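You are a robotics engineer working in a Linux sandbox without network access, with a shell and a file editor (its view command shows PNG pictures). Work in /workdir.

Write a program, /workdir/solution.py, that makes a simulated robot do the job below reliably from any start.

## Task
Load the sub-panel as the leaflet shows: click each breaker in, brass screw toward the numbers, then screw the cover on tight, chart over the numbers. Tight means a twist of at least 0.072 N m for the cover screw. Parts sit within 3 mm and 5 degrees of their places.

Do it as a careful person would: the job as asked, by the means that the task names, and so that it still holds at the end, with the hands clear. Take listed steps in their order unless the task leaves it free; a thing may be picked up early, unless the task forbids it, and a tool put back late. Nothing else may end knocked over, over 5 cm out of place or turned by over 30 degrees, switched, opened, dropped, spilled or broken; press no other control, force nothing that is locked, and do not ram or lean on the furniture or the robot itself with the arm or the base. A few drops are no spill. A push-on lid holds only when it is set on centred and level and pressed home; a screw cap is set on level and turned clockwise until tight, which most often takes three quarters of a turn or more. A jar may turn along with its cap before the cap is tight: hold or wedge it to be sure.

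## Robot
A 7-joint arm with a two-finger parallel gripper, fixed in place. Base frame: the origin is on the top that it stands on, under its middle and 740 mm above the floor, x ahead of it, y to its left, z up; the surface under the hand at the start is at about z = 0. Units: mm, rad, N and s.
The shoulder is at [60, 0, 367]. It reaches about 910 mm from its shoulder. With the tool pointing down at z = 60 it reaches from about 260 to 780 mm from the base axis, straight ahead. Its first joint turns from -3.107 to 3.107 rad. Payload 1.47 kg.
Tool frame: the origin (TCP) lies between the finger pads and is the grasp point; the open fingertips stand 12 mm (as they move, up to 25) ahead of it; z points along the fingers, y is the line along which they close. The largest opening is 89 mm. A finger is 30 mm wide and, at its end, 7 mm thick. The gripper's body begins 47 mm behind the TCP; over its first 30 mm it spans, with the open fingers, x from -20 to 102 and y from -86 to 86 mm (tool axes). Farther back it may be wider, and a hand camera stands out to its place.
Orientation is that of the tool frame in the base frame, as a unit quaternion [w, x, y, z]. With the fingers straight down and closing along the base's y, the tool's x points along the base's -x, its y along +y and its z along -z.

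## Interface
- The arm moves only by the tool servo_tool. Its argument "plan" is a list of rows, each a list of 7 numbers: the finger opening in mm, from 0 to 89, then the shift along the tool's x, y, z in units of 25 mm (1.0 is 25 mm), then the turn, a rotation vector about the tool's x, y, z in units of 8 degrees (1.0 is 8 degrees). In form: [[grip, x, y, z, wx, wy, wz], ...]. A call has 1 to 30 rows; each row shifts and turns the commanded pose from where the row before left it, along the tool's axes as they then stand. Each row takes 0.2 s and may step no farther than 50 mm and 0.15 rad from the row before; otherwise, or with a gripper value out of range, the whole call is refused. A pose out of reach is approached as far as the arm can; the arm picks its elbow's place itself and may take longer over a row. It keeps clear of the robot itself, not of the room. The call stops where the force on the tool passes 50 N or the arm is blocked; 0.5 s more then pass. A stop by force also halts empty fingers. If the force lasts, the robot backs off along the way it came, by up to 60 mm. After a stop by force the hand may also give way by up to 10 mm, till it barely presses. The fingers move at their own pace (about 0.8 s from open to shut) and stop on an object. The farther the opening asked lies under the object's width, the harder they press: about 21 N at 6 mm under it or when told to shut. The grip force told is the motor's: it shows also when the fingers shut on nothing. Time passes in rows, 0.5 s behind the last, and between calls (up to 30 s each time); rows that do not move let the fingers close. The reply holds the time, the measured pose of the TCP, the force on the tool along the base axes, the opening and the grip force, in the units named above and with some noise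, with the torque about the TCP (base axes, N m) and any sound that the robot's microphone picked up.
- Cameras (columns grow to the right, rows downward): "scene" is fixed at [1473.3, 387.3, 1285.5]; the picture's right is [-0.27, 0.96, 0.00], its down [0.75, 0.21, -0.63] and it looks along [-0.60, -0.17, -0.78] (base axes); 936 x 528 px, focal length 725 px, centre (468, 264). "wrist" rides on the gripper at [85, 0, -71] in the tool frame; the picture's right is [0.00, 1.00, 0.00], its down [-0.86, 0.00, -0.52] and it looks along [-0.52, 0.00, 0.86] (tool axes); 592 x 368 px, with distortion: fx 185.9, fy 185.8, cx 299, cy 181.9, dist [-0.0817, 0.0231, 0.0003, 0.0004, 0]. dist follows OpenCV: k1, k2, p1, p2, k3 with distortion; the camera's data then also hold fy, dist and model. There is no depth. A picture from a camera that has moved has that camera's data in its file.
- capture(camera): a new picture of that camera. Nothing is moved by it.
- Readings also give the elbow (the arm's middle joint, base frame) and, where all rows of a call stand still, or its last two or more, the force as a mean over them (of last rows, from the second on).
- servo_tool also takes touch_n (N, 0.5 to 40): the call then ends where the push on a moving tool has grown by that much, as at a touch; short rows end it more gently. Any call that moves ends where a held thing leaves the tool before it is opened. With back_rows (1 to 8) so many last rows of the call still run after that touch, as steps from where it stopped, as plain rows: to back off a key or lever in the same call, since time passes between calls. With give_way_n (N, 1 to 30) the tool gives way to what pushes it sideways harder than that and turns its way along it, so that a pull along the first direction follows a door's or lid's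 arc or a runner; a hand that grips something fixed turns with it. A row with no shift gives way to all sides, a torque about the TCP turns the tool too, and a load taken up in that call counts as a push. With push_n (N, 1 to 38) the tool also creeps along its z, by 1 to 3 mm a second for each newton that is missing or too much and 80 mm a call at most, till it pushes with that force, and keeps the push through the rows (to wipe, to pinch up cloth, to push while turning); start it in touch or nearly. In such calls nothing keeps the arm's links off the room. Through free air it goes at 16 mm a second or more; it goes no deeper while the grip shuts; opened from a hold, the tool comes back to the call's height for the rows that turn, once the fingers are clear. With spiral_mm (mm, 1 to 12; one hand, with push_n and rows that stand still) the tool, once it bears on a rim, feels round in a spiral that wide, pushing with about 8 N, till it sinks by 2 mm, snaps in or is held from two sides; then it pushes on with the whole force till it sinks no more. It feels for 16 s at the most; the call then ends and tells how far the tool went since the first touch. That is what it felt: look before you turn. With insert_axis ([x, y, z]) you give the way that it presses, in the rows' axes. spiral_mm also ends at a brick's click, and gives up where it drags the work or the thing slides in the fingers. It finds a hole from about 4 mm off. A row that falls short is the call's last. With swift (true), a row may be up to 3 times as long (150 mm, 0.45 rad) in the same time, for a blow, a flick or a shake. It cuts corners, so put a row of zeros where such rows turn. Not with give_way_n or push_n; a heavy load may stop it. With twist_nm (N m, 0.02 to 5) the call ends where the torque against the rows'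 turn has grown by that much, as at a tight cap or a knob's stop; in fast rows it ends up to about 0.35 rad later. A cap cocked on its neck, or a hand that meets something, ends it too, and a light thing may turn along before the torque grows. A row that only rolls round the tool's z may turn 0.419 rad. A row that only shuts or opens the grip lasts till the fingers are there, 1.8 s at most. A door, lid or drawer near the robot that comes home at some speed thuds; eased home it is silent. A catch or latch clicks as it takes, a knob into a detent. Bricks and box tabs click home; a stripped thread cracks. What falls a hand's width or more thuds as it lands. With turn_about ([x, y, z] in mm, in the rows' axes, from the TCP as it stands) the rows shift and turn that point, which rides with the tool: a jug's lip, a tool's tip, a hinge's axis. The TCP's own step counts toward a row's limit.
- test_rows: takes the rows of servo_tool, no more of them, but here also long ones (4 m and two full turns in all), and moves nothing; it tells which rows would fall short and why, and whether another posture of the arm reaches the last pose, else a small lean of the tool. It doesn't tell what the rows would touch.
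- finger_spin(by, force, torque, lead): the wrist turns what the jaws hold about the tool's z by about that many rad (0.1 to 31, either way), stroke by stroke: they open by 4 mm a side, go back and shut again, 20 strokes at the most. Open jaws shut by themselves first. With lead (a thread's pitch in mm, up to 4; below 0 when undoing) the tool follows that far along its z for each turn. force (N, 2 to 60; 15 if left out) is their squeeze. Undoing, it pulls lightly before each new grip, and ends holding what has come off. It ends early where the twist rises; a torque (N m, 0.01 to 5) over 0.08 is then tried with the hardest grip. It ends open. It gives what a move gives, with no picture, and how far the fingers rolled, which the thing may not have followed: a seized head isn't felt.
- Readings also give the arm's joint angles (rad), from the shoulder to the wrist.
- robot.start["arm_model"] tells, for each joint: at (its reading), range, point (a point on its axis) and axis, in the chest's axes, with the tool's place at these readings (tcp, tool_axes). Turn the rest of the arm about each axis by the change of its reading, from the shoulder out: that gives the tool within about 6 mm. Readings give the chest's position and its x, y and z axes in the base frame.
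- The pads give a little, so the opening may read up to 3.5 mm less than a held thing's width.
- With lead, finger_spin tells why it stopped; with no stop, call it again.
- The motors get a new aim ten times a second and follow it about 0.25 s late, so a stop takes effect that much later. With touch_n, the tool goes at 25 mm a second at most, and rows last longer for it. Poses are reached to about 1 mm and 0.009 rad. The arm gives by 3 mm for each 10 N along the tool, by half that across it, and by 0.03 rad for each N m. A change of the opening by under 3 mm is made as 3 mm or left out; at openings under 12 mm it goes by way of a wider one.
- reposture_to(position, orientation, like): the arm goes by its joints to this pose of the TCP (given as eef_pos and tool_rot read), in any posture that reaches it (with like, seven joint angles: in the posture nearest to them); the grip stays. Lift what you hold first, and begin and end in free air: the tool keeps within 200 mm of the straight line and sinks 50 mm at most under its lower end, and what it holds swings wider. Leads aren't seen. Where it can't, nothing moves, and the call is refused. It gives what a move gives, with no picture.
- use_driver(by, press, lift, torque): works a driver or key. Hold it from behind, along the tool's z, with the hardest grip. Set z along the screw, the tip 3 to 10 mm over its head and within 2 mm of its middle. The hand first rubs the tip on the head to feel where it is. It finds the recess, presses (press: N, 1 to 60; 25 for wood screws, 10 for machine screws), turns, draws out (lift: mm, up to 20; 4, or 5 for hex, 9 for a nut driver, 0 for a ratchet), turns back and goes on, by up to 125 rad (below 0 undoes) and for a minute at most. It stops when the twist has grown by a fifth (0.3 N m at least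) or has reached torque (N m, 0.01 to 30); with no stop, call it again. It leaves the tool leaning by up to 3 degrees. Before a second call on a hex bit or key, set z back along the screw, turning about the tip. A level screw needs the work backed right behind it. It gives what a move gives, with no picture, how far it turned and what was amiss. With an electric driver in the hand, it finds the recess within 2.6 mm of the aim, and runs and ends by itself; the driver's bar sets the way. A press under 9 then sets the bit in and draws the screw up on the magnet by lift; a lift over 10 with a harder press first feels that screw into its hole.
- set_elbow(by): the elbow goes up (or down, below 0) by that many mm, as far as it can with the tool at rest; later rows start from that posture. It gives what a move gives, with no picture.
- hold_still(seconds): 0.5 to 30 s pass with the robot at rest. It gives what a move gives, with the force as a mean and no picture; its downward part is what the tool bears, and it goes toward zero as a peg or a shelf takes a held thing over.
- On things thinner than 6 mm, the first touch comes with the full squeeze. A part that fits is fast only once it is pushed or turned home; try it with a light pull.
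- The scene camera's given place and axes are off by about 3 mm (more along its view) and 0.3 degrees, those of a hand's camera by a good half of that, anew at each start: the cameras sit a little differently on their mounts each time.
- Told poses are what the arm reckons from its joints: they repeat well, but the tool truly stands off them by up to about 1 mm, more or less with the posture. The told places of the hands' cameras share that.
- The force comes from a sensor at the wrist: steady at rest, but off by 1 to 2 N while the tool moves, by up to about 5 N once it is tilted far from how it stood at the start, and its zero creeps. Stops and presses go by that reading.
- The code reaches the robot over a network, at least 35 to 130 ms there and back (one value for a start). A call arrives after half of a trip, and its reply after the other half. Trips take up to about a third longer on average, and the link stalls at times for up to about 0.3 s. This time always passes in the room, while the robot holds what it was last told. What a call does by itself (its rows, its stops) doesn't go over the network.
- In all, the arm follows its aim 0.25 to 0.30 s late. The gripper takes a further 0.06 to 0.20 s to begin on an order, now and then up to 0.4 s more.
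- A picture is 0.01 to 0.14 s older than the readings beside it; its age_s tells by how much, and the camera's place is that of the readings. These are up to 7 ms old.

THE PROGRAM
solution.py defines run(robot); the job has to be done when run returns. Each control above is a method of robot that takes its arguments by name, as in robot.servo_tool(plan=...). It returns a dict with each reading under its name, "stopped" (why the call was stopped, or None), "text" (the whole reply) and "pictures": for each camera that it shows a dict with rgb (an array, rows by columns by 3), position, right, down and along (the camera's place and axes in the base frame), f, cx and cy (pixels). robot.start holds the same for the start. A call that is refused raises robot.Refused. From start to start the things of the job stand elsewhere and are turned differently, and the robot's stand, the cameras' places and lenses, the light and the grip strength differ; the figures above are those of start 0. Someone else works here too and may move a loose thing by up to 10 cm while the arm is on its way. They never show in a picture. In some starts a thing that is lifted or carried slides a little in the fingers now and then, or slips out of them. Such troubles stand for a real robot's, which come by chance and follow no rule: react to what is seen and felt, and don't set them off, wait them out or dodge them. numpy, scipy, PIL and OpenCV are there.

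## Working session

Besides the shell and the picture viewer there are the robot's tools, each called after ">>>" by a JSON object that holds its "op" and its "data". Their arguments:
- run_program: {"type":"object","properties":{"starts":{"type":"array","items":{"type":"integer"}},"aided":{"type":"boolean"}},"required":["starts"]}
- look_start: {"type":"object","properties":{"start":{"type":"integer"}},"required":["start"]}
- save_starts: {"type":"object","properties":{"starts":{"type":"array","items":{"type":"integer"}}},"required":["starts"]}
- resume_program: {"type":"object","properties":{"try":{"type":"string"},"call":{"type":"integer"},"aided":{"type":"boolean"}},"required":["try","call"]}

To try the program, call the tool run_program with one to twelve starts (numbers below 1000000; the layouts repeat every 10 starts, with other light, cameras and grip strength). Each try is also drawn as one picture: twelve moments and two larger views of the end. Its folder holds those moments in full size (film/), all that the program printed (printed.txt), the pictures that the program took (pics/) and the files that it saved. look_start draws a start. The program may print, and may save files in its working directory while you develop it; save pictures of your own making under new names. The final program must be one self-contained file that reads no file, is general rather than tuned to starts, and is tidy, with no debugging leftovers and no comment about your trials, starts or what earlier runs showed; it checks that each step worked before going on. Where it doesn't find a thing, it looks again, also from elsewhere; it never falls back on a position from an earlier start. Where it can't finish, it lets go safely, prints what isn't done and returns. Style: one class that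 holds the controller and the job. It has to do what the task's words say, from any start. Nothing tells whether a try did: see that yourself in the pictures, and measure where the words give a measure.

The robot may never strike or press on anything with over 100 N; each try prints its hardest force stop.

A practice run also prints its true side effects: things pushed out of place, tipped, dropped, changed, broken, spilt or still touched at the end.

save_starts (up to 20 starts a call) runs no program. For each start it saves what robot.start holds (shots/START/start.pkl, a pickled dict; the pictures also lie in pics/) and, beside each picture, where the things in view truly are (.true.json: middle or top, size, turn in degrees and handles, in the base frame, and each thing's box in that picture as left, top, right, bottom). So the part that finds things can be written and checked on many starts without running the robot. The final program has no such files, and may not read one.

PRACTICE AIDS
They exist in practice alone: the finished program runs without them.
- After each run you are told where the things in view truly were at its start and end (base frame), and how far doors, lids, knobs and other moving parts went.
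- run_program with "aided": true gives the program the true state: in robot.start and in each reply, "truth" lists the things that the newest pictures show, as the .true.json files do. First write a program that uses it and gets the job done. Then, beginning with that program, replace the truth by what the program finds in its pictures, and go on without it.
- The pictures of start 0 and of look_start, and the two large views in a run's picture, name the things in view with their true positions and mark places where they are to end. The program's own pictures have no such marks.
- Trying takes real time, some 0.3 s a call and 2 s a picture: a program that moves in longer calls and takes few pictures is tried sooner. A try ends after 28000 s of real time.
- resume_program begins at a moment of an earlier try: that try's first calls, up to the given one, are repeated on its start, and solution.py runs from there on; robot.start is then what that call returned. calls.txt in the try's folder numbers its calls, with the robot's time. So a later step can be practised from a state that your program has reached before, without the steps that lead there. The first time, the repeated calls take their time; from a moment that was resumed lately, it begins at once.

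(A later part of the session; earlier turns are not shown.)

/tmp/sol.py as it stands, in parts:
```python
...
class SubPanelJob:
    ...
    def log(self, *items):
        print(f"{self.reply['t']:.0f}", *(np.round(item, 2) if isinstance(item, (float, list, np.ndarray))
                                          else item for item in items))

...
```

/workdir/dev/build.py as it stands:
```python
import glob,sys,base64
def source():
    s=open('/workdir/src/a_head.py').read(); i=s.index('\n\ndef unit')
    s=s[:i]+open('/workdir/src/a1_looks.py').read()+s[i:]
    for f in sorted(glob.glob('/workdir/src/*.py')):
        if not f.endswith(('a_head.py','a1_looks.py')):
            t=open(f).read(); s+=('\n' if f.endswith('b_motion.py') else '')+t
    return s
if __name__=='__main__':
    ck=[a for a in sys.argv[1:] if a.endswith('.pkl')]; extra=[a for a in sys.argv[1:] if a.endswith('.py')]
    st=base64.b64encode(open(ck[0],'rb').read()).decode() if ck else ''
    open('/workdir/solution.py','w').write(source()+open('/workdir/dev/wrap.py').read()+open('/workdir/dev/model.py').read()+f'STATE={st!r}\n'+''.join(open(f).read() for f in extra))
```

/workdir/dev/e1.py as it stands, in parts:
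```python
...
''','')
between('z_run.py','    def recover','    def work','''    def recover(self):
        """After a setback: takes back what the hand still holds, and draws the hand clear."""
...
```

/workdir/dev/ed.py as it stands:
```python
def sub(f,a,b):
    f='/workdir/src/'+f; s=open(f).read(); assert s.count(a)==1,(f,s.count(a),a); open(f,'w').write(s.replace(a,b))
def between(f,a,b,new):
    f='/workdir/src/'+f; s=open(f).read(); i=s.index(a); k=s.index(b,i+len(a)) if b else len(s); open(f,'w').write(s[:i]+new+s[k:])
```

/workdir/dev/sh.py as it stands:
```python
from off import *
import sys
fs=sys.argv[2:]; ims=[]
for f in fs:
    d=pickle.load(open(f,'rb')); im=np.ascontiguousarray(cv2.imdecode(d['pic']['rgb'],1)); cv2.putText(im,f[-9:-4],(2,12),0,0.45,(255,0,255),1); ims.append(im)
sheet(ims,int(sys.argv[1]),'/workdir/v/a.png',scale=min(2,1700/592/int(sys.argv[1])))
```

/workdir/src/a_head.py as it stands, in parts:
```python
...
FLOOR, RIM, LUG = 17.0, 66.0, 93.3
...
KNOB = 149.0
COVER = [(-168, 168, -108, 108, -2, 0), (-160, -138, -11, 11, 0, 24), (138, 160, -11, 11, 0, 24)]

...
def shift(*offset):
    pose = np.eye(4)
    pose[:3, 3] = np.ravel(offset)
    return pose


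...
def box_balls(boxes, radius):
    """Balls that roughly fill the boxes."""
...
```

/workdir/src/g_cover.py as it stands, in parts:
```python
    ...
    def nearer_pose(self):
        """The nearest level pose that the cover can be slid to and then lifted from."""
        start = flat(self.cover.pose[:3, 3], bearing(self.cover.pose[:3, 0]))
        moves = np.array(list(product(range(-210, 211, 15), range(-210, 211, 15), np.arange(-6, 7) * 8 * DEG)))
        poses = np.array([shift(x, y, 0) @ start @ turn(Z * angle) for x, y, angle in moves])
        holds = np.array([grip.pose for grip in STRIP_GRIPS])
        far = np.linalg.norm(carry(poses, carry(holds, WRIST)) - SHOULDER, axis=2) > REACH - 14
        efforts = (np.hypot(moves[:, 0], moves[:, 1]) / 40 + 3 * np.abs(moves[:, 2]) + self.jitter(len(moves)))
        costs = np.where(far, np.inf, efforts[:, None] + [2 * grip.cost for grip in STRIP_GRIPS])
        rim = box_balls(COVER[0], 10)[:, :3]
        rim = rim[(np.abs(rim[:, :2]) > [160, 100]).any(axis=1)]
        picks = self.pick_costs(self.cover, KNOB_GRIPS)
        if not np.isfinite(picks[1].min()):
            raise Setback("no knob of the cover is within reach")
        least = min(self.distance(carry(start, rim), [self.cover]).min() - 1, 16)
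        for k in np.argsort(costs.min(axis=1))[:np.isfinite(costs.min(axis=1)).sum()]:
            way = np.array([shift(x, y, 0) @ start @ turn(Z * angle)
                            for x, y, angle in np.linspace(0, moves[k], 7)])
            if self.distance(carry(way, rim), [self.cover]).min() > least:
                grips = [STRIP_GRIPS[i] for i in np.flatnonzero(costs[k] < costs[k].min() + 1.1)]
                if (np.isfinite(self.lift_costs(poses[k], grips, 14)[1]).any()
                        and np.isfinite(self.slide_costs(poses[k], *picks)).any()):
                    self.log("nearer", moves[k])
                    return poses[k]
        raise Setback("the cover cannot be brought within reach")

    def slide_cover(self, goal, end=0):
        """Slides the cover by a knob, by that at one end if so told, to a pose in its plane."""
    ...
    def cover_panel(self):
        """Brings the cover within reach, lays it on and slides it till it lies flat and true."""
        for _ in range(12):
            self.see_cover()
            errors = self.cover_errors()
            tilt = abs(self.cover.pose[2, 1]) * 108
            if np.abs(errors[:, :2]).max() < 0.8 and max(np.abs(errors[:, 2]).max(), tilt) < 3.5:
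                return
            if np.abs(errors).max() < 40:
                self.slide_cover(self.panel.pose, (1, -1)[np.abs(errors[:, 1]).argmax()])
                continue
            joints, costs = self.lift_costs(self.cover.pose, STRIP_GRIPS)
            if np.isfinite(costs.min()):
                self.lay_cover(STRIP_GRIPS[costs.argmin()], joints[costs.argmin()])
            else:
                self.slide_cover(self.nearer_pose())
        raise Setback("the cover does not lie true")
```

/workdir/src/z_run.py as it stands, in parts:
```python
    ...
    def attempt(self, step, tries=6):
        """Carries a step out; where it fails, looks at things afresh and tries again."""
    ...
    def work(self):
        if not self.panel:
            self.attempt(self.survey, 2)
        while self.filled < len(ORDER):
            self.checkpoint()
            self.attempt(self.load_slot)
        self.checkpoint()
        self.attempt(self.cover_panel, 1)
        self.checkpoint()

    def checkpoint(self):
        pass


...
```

```bash
cd /workdir/dev; grep -v "^  " ../runs/025_start35/log.txt | cut -c1-170; python3 sh.py 3 ../runs/025_start35/v*.pkl; grep -v "capture\|hold_still" ../runs/025_start35/trace.txt | cut -c1-190 | sed -n 4,16p
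```

```text
729 t1108 CHECKPOINT 729 filled 10
735 t1115 cover 0.93 [ 0.41 -0.09 -0.35] [748.79 326.7   18.06] [ 0.01 -0.05]
735 t1115 lift [  0.  -65.    0.7] [ 0.  0. -1.]
742 t1127 gripped [-0.2   0.06 -0.38] 85.5
744 t1131 carry True 13.0 45 0.0 1.02 126.18
750 t1143 laid [ 0.63 -0.22  0.09] stopped in row 13: the force on the tool changed by as much as was asked; the commanded pose now lies on the row's line, as far along a
758 t1154 cover 0.9 [ 0.57  0.26 -0.19] [617.35   6.58  86.83] [ 0.01 11.65]
758 t1154 panel 0.0 [0. 0.] [  0.76 -15.41  18.85   0.77 -18.02  18.81]
758 t1154 SETBACK no knob of the cover is within reach
758 t1154 Traceback (most recent call last):
<run_path>.Setback: no knob of the cover is within reach

758 t1154 END 20.32 4.45
737 reposture_to {} t=1119.2 eef_pos=[702.7, 281.6, 64.4] ft_force=[0.5, 0.3, 0.0] torque=[-0.07, 0.07, 0.0] opening=88.9
738 servo_tool {'plan': (3, [0.0, -0.0, 27.0], 89.0), 'touch_n': 5} t=1120.8 eef_pos=[702.0, 281.6, 37.2] ft_force=[0.6, 0.4, 0.1] torque=[-0.06, 0.1, -0.01] opening=88.9
739 servo_tool {'plan': (1, [0.0, 0.0, 0.0], 89.0)} t=1121.6 eef_pos=[701.7, 281.5, 36.8] ft_force=[0.5, 0.6, 0.1] torque=[-0.1, 0.08, 0.0] opening=88.9
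740 servo_tool {'plan': (10, [-0.0, 0.0, 18.0], 89.0), 'touch_n': 3} t=1124.2 eef_pos=[702.1, 281.7, 19.1] ft_force=[0.4, 0.5, 0.3] torque=[-0.07, 0.07, 0.01] opening=88.9
741 servo_tool {'plan': (1, [0.0, 0.0, 0.0], 89.0)} t=1124.9 eef_pos=[702.1, 281.7, 19.2] ft_force=[0.4, 0.5, 0.0] torque=[-0.07, 0.07, 0.01] opening=88.9
742 servo_tool {'plan': (1, [0.0, 0.0, 0.0], 0.0)} t=1126.6 eef_pos=[701.9, 281.6, 19.2] ft_force=[0.6, 1.4, 1.3] torque=[-0.45, 0.05, 0.08] opening=85.5
743 servo_tool {'plan': (4, [0.0, 0.0, -25.0], 0.0)} t=1128.0 eef_pos=[700.2, 281.0, 42.3] ft_force=[0.2, 0.6, -5.5] torque=[-0.32, 0.25, -0.01] opening=85.5
744 servo_tool {'plan': (1, [0.0, 0.0, -13.0], 0.0)} t=1130.9 eef_pos=[701.7, 281.7, 56.5] ft_force=[0.4, 0.5, -5.0] torque=[-0.31, 0.31, 0.0] opening=85.5
745 servo_tool {'plan': (23, [-5.8, 290.7, -63.6], 0.0)} t=1136.9 eef_pos=[662.0, -38.9, 109.0] ft_force=[0.7, 0.5, -5.0] torque=[-0.3, -0.14, 0.02] opening=85.5
748 servo_tool {'plan': (2, [-0.0, 2.7, 12.7], 0.0)} t=1139.0 eef_pos=[661.4, -38.8, 95.9] ft_force=[0.6, 0.5, -5.1] torque=[-0.31, -0.13, 0.03] opening=85.5
749 servo_tool {'plan': (1, [0.1, 0.2, -0.6], 0.0)} t=1139.7 eef_pos=[661.6, -38.8, 96.3] ft_force=[0.5, 0.5, -4.8] torque=[-0.31, -0.16, 0.02] opening=85.5
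750 servo_tool {'plan': (13, [-0.0, 5.3, 25.5], 0.0), 'touch_n': 6} t=1143.2 eef_pos=[662.3, -39.2, 74.5] ft_force=[0.3, 0.4, -4.0] torque=[-0.35, -0.15, 0.0] opening=85.5 stopped=stopped in
751 servo_tool {'plan': (1, [0.0, 0.0, 0.0], 89.0)} t=1144.5 eef_pos=[661.4, -39.0, 74.3] ft_force=[0.6, 0.6, 0.1] torque=[-0.09, 0.1, 0.03] opening=88.9
```

View /workdir/v/a.png

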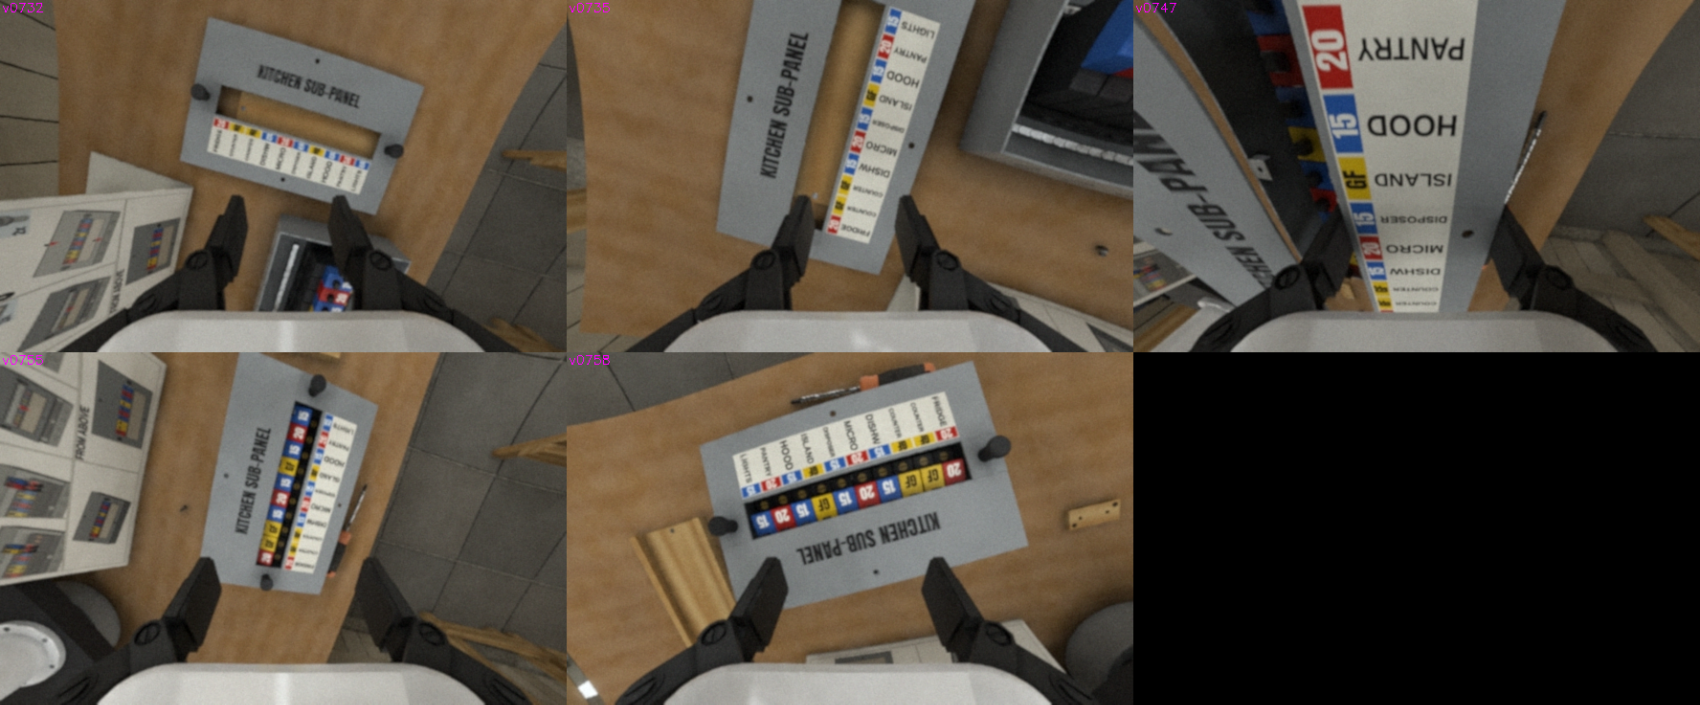

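```bash
cd /workdir/dev; cat > /tmp/e.py <<'EOF'
from ed import *
sub('a_head.py','''COVER = [(-168, 168, -108, 108, -2, 0), (-160, -138, -11, 11, 0, 24), (138, 160, -11, 11, 0, 24)]''',
'''COVER = [(-168, 168, -108, -22, -2, 0), (-168, 168, 22, 108, -2, 0), (-168, -127.5, -23, 23, -2, 0),
         (127.5, 168, -23, 23, -2, 0), (-160, -138, -11, 11, 0, 24), (138, 160, -11, 11, 0, 24)]''')
sub('g_cover.py','box_balls(COVER[0], 10)','box_balls(COVER, 10)')
sub('g_cover.py','self.slide_cover(self.panel.pose, (1','self.slide_cover(self.panel.pose @ shift(0, 0, RIM + 2), (1')
sub('z_run.py','''        self.checkpoint()
        self.attempt(self.cover_panel, 1)''','''        self.checkpoint()
        self.cover.boxes = COVER
        self.attempt(self.cover_panel, 1)''')
EOF
PYTHONPATH=. python3 /tmp/e.py; python3 build.py ../runs/023_start35/ck_729.pkl
```

```text
(no output)
```

>>> {"op": "resume_program", "data": {"try": "023_start35", "call": 729, "aided": true}}

```text
start 35: the program ran to its end; ended at 1270 s after 106 calls; force stops 0; side effects: none; picture: runs/026_start35/film.png
truly, at the start (base frame, mm): grey sub-panel middle [605.0, 18.0, 33.0], turned 45.0 degrees; sub-panel cover middle [749.0, 326.0, 29.0], turned -46.0 degrees; twenty amp breaker middle [352.0, -429.0, 12.0], turned -29.0 degrees; ground fault breaker middle [348.0, -80.0, 12.0], turned 35.0 degrees; ground fault breaker middle [523.0, -220.0, 12.0], turned -58.0 degrees; fifteen amp breaker middle [365.0, 57.0, 12.0], turned -159.0 degrees; twenty amp breaker middle [473.0, -348.0, 12.0], turned -48.0 degrees; fifteen amp breaker middle [281.0, -356.0, 12.0], turned 49.0 degrees; ground fault breaker middle [564.0, 250.0, 12.0], turned 46.0 degrees; fifteen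 amp breaker middle [489.0, 187.0, 12.0], turned 54.0 degrees; twenty amp breaker middle [429.0, -272.0, 12.0], turned 132.0 degrees; fifteen amp breaker middle [349.0, -241.0, 12.0], turned 121.0 degrees; cover screw middle [413.0, 87.0, 4.0], turned -174.0 degrees; cross screwdriver middle [682.0, -121.0, 15.0], turned 38.0 degrees; leaflet middle [318.0, 260.0, 133.0], turned 41.0 degrees
truly, at the end (base frame, mm): grey sub-panel middle [605.0, 18.0, 33.0], turned 45.0 degrees; sub-panel cover middle [606.0, 18.0, 79.0], turned 45.0 degrees; twenty amp breaker middle [596.0, 9.0, 53.0], turned 45.0 degrees; ground fault breaker middle [542.0, -45.0, 53.0], turned 45.0 degrees; ground fault breaker middle [632.0, 45.0, 53.0], turned 45.0 degrees; fifteen amp breaker middle [686.0, 99.0, 53.0], turned 45.0 degrees; twenty amp breaker middle [524.0, -63.0, 53.0], turned 45.0 degrees; fifteen amp breaker middle [578.0, -9.0, 53.0], turned 45.0 degrees; ground fault breaker middle [560.0, -27.0, 53.0], turned 45.0 degrees; fifteen amp breaker middle [614.0, 27.0, 53.0], turned 45.0 degrees; twenty amp breaker middle [668.0, 81.0, 53.0], turned 45.0 degrees; fifteen amp breaker middle [650.0, 63.0, 53.0], turned 45.0 degrees; cover screw middle [413.0, 86.0, 3.0], turned -120.0 degrees; cross screwdriver middle [682.0, -121.0, 15.0], turned 38.0 degrees; leaflet middle [318.0, 260.0, 133.0], turned 41.0 degrees
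filled 10 calls 835
```

```bash
cd /workdir/dev; cat > lg.sh <<'EOF'
#!/bin/bash
d=$(ls -d /workdir/runs/* | tail -1); grep -v "^  \|^$" $d/log.txt | sed 's/the force on the tool changed by as much as was asked[^[]*/TOUCH /' | cut -c1-${1:-150} | tail -${2:-40}
EOF
chmod +x lg.sh; ./lg.sh
```

```text
729 t1108 CHECKPOINT 729 filled 10
735 t1116 cover 0.93 [ 0.27 -0.06 -0.29] [748.71 326.82  18.12] [ 0.03 -0.05]
735 t1116 lift [  0.  -65.    0.7] [ 0.  0. -1.]
742 t1127 gripped [-0.13  0.3  -0.13] 85.5
744 t1131 carry True 13.0 45 0.0 0.95 130.75
753 t1146 laid [ 0.85 -0.44  0.3 ] stopped in row 13: TOUCH 
761 t1157 cover 0.9 [ 0.82  0.12 -0.78] [617.64   6.36  86.64] [ 0.   11.69]
761 t1157 panel 0.84 [ 0.03 -0.42] [  0.82 -15.15  18.66   0.83 -18.15  18.63]
766 t1166 slide [-149.   -0.   -0.] [ 0.  0. -1.] [-13.4   12.27 -18.63] 21.7
772 t1173 slid None [1.5 2.3 2.4] [-0.09  0.03  0.07]
780 t1187 cover 0.89 [-0.52 -9.17  2.39] [610.81  10.38  87.08] [-0.06 10.22]
780 t1187 panel 0.88 [-0.26  0.06] [ -1.22 -18.17  18.94  -0.66   0.1   19.23]
785 t1197 slide [149.   0.   0.] [ 0.21 -0.   -0.98] [-12.    13.7  -18.94] 21.7
791 t1205 slid None [0.2 0.7 0.3] [-0.06  0.15 -0.09]
799 t1217 cover 0.91 [ 0.48 -2.2  -7.65] [607.    17.32  80.05] [0.   6.27]
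799 t1217 panel 0.88 [0.33 0.21] [ 0.93  0.69 12.05  0.97 -3.97 12.05]
805 t1226 slide [-149.   -0.   -0.] [ 0.  0. -1.] [ -3.5    2.11 -12.05] 21.7
808 t1228 slid None [1.9 0.3 1. ] [-0.08  0.14 -0.18]
816 t1242 cover 0.91 [-0.05  0.26 -0.37] [605.88  17.41  79.87] [0.   6.33]
816 t1242 panel 0.89 [-0.2   0.04] [ 0.43 -1.18 11.88  0.44 -0.48 11.87]
821 t1250 slide [149.   0.   0.] [ 0.  0. -1.] [ -1.14   0.53 -11.88] 21.7
827 t1255 slid None [-2.4  4.2  0.1] [-0.16  0.09 -0.18]
835 t1270 cover 0.98 [  0.85  -1.59 -12.09] [605.44  18.09  68.12] [0.04 0.  ]
835 t1270 panel 0.89 [0.19 0.44] [ 0.4  -0.73  0.21  0.4  -0.23  0.02]
835 t1270 CHECKPOINT 835 filled 10
835 t1270 END 63.06 8.77
```

```bash
cd /workdir/runs; grep -l "finger_spin" */solution.py | tr '\n' ' '; echo; grep -l "turn_about" */solution.py | tr '\n' ' '; f=$(grep -l "turn_about" */solution.py | tail -1); echo $f; n=$(grep -n "^def run" $f | tail -1 | cut -d: -f1); tail -n +$n $f | cut -c1-200; cat $(dirname $f)/printed.txt | cut -c1-170 | head -50
```

```text
011_start0/solution.py 012_start0/solution.py 
016_start0/solution.py 017_start0/solution.py 017_start0/solution.py
def run(robot):
    b=B(robot); r=np.radians; b.k=Kin(MODEL); b.grip=0
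    tl=np.array([63.8,0.3,154.5]); al=unit([np.sin(r(26)),0,np.cos(r(26))])
    S=np.array([539.6,153.8,72.]); R2=down(r(230))@rv([0,1,0],np.arctan2(-al[0],al[2]))
    b.move(b.cp+Z*10); b.move(S+Z*15-R2@tl,R2); b.move(S+Z*3-R2@tl,step=3); b.snap('e00')
    def rep(n,o):
        T=robot.capture(camera='wrist'); tp=b.p+b.R@tl; F=np.array(o['ft_force']); 
        tz=o['torque'][2]-np.cross(tp-b.p,F)[2]/1000
        print(n,round(np.degrees(np.arctan2(b.R[1,1],b.R[0,1])),1),'tip',tp.round(1),o['torque'],round(tz,3),o['ft_force'],tr(T,'cover screw')[0][1],(o['stopped'] or '')[:30],o.get('heard',''))
    rep('a',b.take(robot.hold_still(seconds=1)))
    o=b.move(b.cp-Z*10,step=0.5,touch_n=2); rep('t',o); b.snap('e01')
    o=b.take(robot.servo_tool(plan=[[0,0,0,0,0,0,0]]*4,push_n=8,insert_axis=[float(x) for x in al])); rep('p',o)
    for i in range(36):
        o=b.take(robot.servo_tool(plan=[[0,0,0,0,*[float(x) for x in al*(0.6 if i<4 else 0.2)]]]*2,push_n=10,insert_axis=[float(x) for x in al],turn_about=[float(x) for x in tl])); rep(i,o)
        if i%6==0: b.snap(f'e1{i:02}')
move [550.1 157.  258.3] -> [549.9 156.7 257.8] ang 0.0 F [0.2, 0.1, -1.0] T [-0.02, 0.03, 0.0] o 33.3 20.7 
move [546.  161.9 253.8] -> [546.3 162.2 254.5] ang 0.43 F [-0.1, 0.2, -1.5] T [-0.06, 0.0, 0.0] o 33.3 20.9 
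move [546.  161.9 241.8] -> [545.9 161.8 241.8] ang 0.26 F [0.3, 0.7, -0.9] T [-0.09, 0.03, 0.01] o 33.3 21.3 
a -40.2 tip [539.3 153.1  75.4] [-0.12, 0.05, 0.01] 0.012 [0.4, 0.9, -1.0] 39.0  
STOP stopped in row 15: the force on the tool changed by as much as was asked; the commanded pose now lies on the row's line, as far along as the tool got
move [546.  161.9 231.8] -> [545.8 161.5 236.8] ang 0.43 F [0.2, 0.2, -0.7] T [-0.15, 0.17, -0.02] o 33.3 20.9 
t -40.2 tip [538.6 152.5  70. ] [-0.15, 0.17, -0.02] -0.02 [0.2, 0.2, -0.7] 39.0 stopped in row 15: the force o 
p -40.2 tip [539.8 153.2  70.1] [-0.24, 0.36, -0.02] -0.013 [-0.5, 0.4, 8.0] 39.0  
0 -49.7 tip [541.  154.1  70. ] [-0.21, 0.25, -0.01] -0.006 [-0.4, 0.1, 9.8] 39.0  
1 -59.2 tip [541.2 154.   69.1] [-0.07, 0.15, -0.02] -0.024 [-0.1, -0.5, 6.6] 37.0  
2 -68.8 tip [541.1 153.4  69. ] [-0.17, 0.24, 0.0] -0.005 [-0.2, -0.6, 10.3] 28.0  
3 -78.5 tip [541.4 153.   69.2] [-0.17, 0.18, -0.01] -0.019 [0.1, -0.9, 8.5] 18.0  
4 -81.5 tip [541.4 153.2  69.1] [-0.2, 0.2, 0.01] -0.003 [0.7, -1.1, 8.7] 15.0  
5 -84.9 tip [541.6 153.3  68.8] [-0.21, 0.19, 0.01] -0.003 [0.2, -1.3, 10.0] 12.0  
6 -88.1 tip [541.7 153.   68.8] [-0.16, 0.2, 0.0] -0.013 [0.1, -1.3, 8.8] 9.0  
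7 -91.3 tip [541.1 153.3  68.9] [-0.15, 0.19, 0.01] 0.003 [0.6, -0.6, 8.9] 5.0  
8 -94.4 tip [541.5 152.6  69. ] [-0.14, 0.27, 0.0] -0.014 [0.0, -1.4, 10.5] 2.0  
9 -97.6 tip [541.5 152.6  69. ] [-0.16, 0.18, -0.01] -0.022 [0.2, -1.3, 8.5] -1.0  
10 -100.9 tip [541.2 152.4  68.8] [-0.09, 0.32, 0.01] -0.003 [-0.1, -1.2, 9.1] -4.0  
11 -103.9 tip [540.9 152.4  68.8] [-0.16, 0.2, 0.0] -0.016 [0.3, -1.5, 8.9] -7.0  
12 -107.2 tip [541.1 152.7  68.8] [-0.23, 0.29, 0.06] 0.041 [0.5, -1.8, 9.3] -9.0  
13 -110.5 tip [541.2 152.7  69. ] [-0.09, 0.19, 0.01] -0.008 [-0.2, -1.8, 8.4] -10.0  
14 -113.6 tip [540.8 152.4  68.9] [-0.12, 0.27, -0.01] -0.03 [-0.5, -1.7, 9.2] -10.0  
15 -116.8 tip [540.7 152.5  68.9] [-0.19, 0.27, 0.08] 0.061 [-0.3, -1.7, 10.3] -12.0  
16 -119.9 tip [540.9 152.5  68.9] [-0.12, 0.28, 0.09] 0.075 [0.6, -1.8, 8.7] -14.0  
17 -123.0 tip [540.6 152.2  68.8] [-0.09, 0.24, 0.09] 0.07 [-0.4, -1.9, 9.7] -17.0  
18 -126.2 tip [540.6 152.5  68.9] [-0.11, 0.24, 0.13] 0.105 [-0.3, -2.6, 9.6] -20.0  
19 -129.2 tip [540.4 152.5  68.8] [-0.21, 0.34, 0.22] 0.198 [-0.6, -2.3, 10.8] -23.0  
20 -132.2 tip [540.8 152.3  68.7] [-0.08, 0.32, 0.23] 0.206 [-0.3, -2.6, 8.9] -26.0  
21 -135.4 tip [540.5 152.5  69. ] [-0.05, 0.34, 0.26] 0.235 [-0.5, -2.7, 9.5] -29.0  
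22 -138.9 tip [540.5 152.6  68.6] [-0.05, 0.19, 0.25] 0.233 [-0.4, -1.9, 8.9] -33.0  
23 -141.6 tip [540.2 152.9  68.5] [-0.12, 0.25, 0.48] 0.458 [-0.5, -2.3, 10.0] -35.0  
24 -144.4 tip [541.6 153.4  68.6] [0.03, -0.03, 0.66] 0.661 [1.2, -1.3, 6.4] -35.0  
25 -147.7 tip [541.7 153.5  68.4] [-0.03, 0.13, 0.65] 0.646 [0.7, -1.8, 8.8] -35.0  
26 -151.0 tip [541.9 153.2  68.2] [-0.1, 0.07, 0.62] 0.614 [0.4, -1.7, 8.5] -35.0  
27 -154.2 tip [542.3 153.3  67.9] [-0.03, 0.06, 0.54] 0.535 [0.2, -1.9, 8.5] -35.0  
28 -157.5 tip [542.2 152.6  67.7] [-0.03, 0.03, 0.49] 0.483 [0.0, -2.0, 8.9] -35.0  
29 -161.1 tip [541.1 153.1  67.6] [-0.08, 0.21, 0.4] 0.381 [-1.2, -2.2, 8.9] -35.0  
30 -164.1 tip [541.1 153.   67.5] [-0.03, 0.14, 0.38] 0.37 [-0.5, -1.5, 8.3] -35.0  
31 -166.9 tip [541.2 153.6  67.2] [-0.01, 0.15, 0.53] 0.524 [-0.1, -2.0, 8.5] -35.0  
32 -170.1 tip [541.5 153.1  66.9] [-0.04, 0.26, 0.68] 0.67 [-0.5, -2.4, 10.4] -35.0  
33 -173.3 tip [541.5 153.1  66.7] [0.03, 0.11, 0.67] 0.664 [-0.2, -2.4, 7.9] -35.0  
34 -176.4 tip [541.7 153.5  66.5] [0.02, 0.19, 0.6] 0.589 [-1.0, -1.6, 10.9] -35.0  
35 -179.8 tip [541.5 154.3  66.7] [0.05, 0.1, 0.61] 0.605 [-0.4, -2.1, 7.8] -35.0  
```

```bash
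cd /workdir/runs; for r in 010 011 012; do f=${r}_start0/solution.py; n=$(grep -n "^def run" $f | tail -1 | cut -d: -f1); echo "#### $r"; tail -n +$n $f | cut -c1-210 | head -32; grep -v "^move" ${r}_start0/printed.txt | cut -c1-210 | head -24; done
```

```text
#### 010
def run(robot):
    b=B(robot); r=np.radians; b.k=Kin(MODEL)
    u,v=fr(230); h=np.array([435.2,-341.8,0])
    a=r(62); zt=-(u*np.sin(a)+Z*np.cos(a)); xt=-u*np.cos(a)+Z*np.sin(a); R=np.c_[xt,np.cross(zt,xt),zt]
    p=h+Z*0.7-u*2.5-zt*25.2+xt*15
    b.move(b.cp+Z*80)
    goto(b,p+Z*100,R); b.move(p+Z*25); b.snap('s4'); b.move(p-Z*4,step=1,touch_n=2); print('dz',b.p-p); b.move(b.p+Z*0.5); pg=b.p.copy(); b.snap('s5'); b.setgrip(0); b.snap('s5b'); b.move(p+Z*100); b.snap('s6')
    ax=-(u*np.cos(r(10))+Z*np.sin(r(10))); tp=h+Z*4.4+ax*16
    tl=R.T@(tp-pg); al=R.T@ax; print('in hand',tl,al)
    hole=np.array([240.,-106.2,8]); 
    R2=down(r(225))@rv([0,1,0],np.arctan2(-al[0],al[2])); print(R2@al)
    goto(b,hole+Z*150-R2@tl,R2); b.move(hole+Z*30-R2@tl); b.snap('s7'); b.move(hole+Z*4-R2@tl,step=8); b.snap('s8')
    b.move(hole-Z*10-R2@tl,step=1,touch_n=1.5); print('tip',b.p+b.R@tl); b.snap('s9')
    if (b.p+b.R@tl)[2]>5:
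        o=b.move(b.cp,push_n=4,spiral_mm=3,insert_axis=[float(x) for x in al]); print('tip',b.p+b.R@tl); b.snap('s10')
    b.setgrip(24); b.move(b.cp+Z*50); print(tr(b.snap('s11'),'screw'))
    R=down(r(225)); b.move(hole+Z*55,R); b.snap('s12'); b.move(hole+Z*(25.2+2),step=5); b.snap('s13'); b.setgrip(0); b.move(hole+Z*80); b.snap('s14')
    ex,ey=fr(45); L=np.array([604.8,88.5,66])+ey*93.5
    b.move(hole+Z*160); goto(b,L+Z*90,R); b.move(L+Z*50); b.snap('s15')
    b.move(L+Z*25,step=1,touch_n=1.5); b.snap('s16'); b.move(b.cp,push_n=4,spiral_mm=3); b.snap('s17')
goto [ 427.  -351.5  125.8] -> [ 427.2 -351.7  125.4] ang 0.26 e 0.0003 dq [-0.01  0.    0.02  0.   -0.01 -0.01  0.01] q [-1.154  0.822  0.016  1.686  0.93   1.408 -2.56 ] dt 2.2 None
STOP stopped in row 28: the force on the tool changed by as much as was asked; the commanded pose now lies on the row's line, as far along as the tool got
dz [ 0.56867729  0.03505051 -0.57489728]
grip 0 9.0 20.9
in hand [-7.67507581 -0.34882329 35.78849597] [3.09016994e-01 1.58281279e-17 9.51056516e-01]
[-7.93275022e-18 -3.84052350e-17 -1.00000000e+00]
goto [253.2 -93.5 189.7] -> [253.7 -93.1 190.1] ang 0.21 e 0.0 dq [-0.    0.    0.01 -0.    0.    0.   -0.  ] q [-0.22  -0.55   0.007  2.958 -0.326  0.935 -0.778] dt 3.5 None
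STOP stopped in row 10: the force on the tool changed by as much as was asked; the commanded pose now lies on the row's line, as far along as the tool got
tip [ 240.0400467  -106.11459682    4.73996879]
grip 24 24.0 0.0
[([241.0, -105.0, 9.0], 29.0, 0)]
grip 0 9.0 21.1
Traceback (most recent call last):
  File "solution.py", line 113, in run
    b.move(hole+Z*160); goto(b,L+Z*90,R); b.move(L+Z*50); b.snap('s15')
                        ~~~~^^^^^^^^^^^^
  File "solution.py", line 88, in goto
    o=b.take(b.r.reposture_to(position=[float(x) for x in p],orientation=quat(R),like=[float(x) for x in q]))
             ~~~~~~~~~~~~~~~~^^^^^^^^^^^^^^^^^^^^^^^^^^^^^^^^^^^^^^^^^^^^^^^^^^^^^^^^^^^^^^^^^^^^^^^^^^^^^^^
#### 011
def run(robot):
    b=B(robot); r=np.radians; b.k=Kin(MODEL); b.grip=0
    R=down(r(225)); b.cR=R; b.cp=np.array([240.,-106.2,168]); print(b.q)
    ex,ey=fr(45); L=np.array([604.8,88.5,66])+ey*93.5
    b.move(L+Z*110,R); print(b.q); b.move(L+Z*110,down(r(160))); print(b.q);  b.move(L+Z*50); b.snap('s15')
    b.move(L+Z*25,step=1,touch_n=1.5); b.snap('s16'); o=b.move(b.cp,push_n=4,spiral_mm=3); print(o['text']); b.snap('s17')
    for i in range(3):
        o=b.take(robot.finger_spin(by=12,force=15,torque=0.075,lead=0.8)); print(o['text']); b.snap(f's2{i}')
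[ 1.089  0.398 -1.88   2.697 -2.501 -0.674  1.018]
[ 0.901  1.129 -1.196  1.407 -2.087 -1.311  2.005]
[ 0.951  1.262 -1.377  1.433 -1.909 -1.428  3.06 ]
STOP stopped in row 24: the force on the tool changed by as much as was asked; the commanded pose now lies on the row's line, as far along as the tool got
STOP stopped in row 1: it sank and bears again, or is held from two sides; the commanded pose is now the measured one
t: 98.1
eef_pos: [538.9, 153.5, 93.8]
tool_rot: [0.0, 0.985, -0.174, 0.004]
ft_force: [0.2, -0.1, 0.9]
mean force: [-0.71, -0.72, 3.96]
torque: [0.02, -0.08, -0.02]
opening: 9.0
grasp_force: 20.9
joint angles: [0.937, 1.353, -1.265, 1.475, -1.824, -1.288, 3.025]
elbow: [271.9, 203.9, 415.0]
joints allow a turn about the tool's z of: [0.0, -6.283]
the tool went since the first touch: [-0.2, -0.1, -0.1]
chest position: [-0.1, -0.0, 367.0]
chest axes: [[1.0, 0.0, 0.0], [0.0, 1.0, 0.0], [0.0, 0.0, 1.0]]
stopped in row 1: it sank and bears again, or is held from two sides; the commanded pose is now the measured one
t: 145.4
eef_pos: [539.2, 153.6, 91.7]
tool_rot: [0.003, 0.994, 0.106, 0.005]
ft_force: [-0.2, -0.2, 0.4]
#### 012
def run(robot):
    b=B(robot); r=np.radians; b.k=Kin(MODEL); b.grip=15
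    def spin(**k):
        o=b.take(robot.finger_spin(**k)); print(k,'|',' | '.join(l for l in o['text'].split('\n') if not l.startswith(('chest','elbow','joint','tool_rot'))))
        print(tr(robot.capture(camera='wrist'),'cover screw'))
    b.move(b.cp+Z*0.7)
    spin(by=20,force=15,torque=0.075,lead=0.8)
    spin(by=6,force=15,torque=0.1,lead=0.8)
    spin(by=3,force=30,torque=0.15,lead=0.8)
    b.cp=b.p.copy(); b.cR=b.R.copy(); b.move(b.cp+Z*50)
{'by': 20, 'force': 15, 'torque': 0.075, 'lead': 0.8} | t: 281.2 | eef_pos: [539.3, 153.5, 92.4] | ft_force: [-0.3, -0.2, 0.0] | mean force: [-0.1, -0.17, 0.13] | torque: [0.03, -0.04, -0.01] | opening: 14.7 | 
[([540.0, 154.0, 63.0], -9.0, 0), ([408.0, 82.0, 4.0], 0.0, 79)]
{'by': 6, 'force': 15, 'torque': 0.1, 'lead': 0.8} | t: 304.5 | eef_pos: [539.7, 153.5, 93.4] | ft_force: [0.0, 0.0, -0.3] | mean force: [-0.22, -0.15, -0.33] | torque: [-0.01, -0.01, -0.01] | opening: 14.7 | g
[([540.0, 154.0, 63.0], -14.0, 0)]
{'by': 3, 'force': 30, 'torque': 0.15, 'lead': 0.8} | t: 326.8 | eef_pos: [538.8, 153.5, 93.4] | ft_force: [0.2, 0.0, -0.2] | mean force: [0.0, -0.24, -0.19] | torque: [0.01, 0.03, 0.0] | opening: 14.7 | grasp_
[([540.0, 154.0, 63.0], -14.0, 0)]
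```

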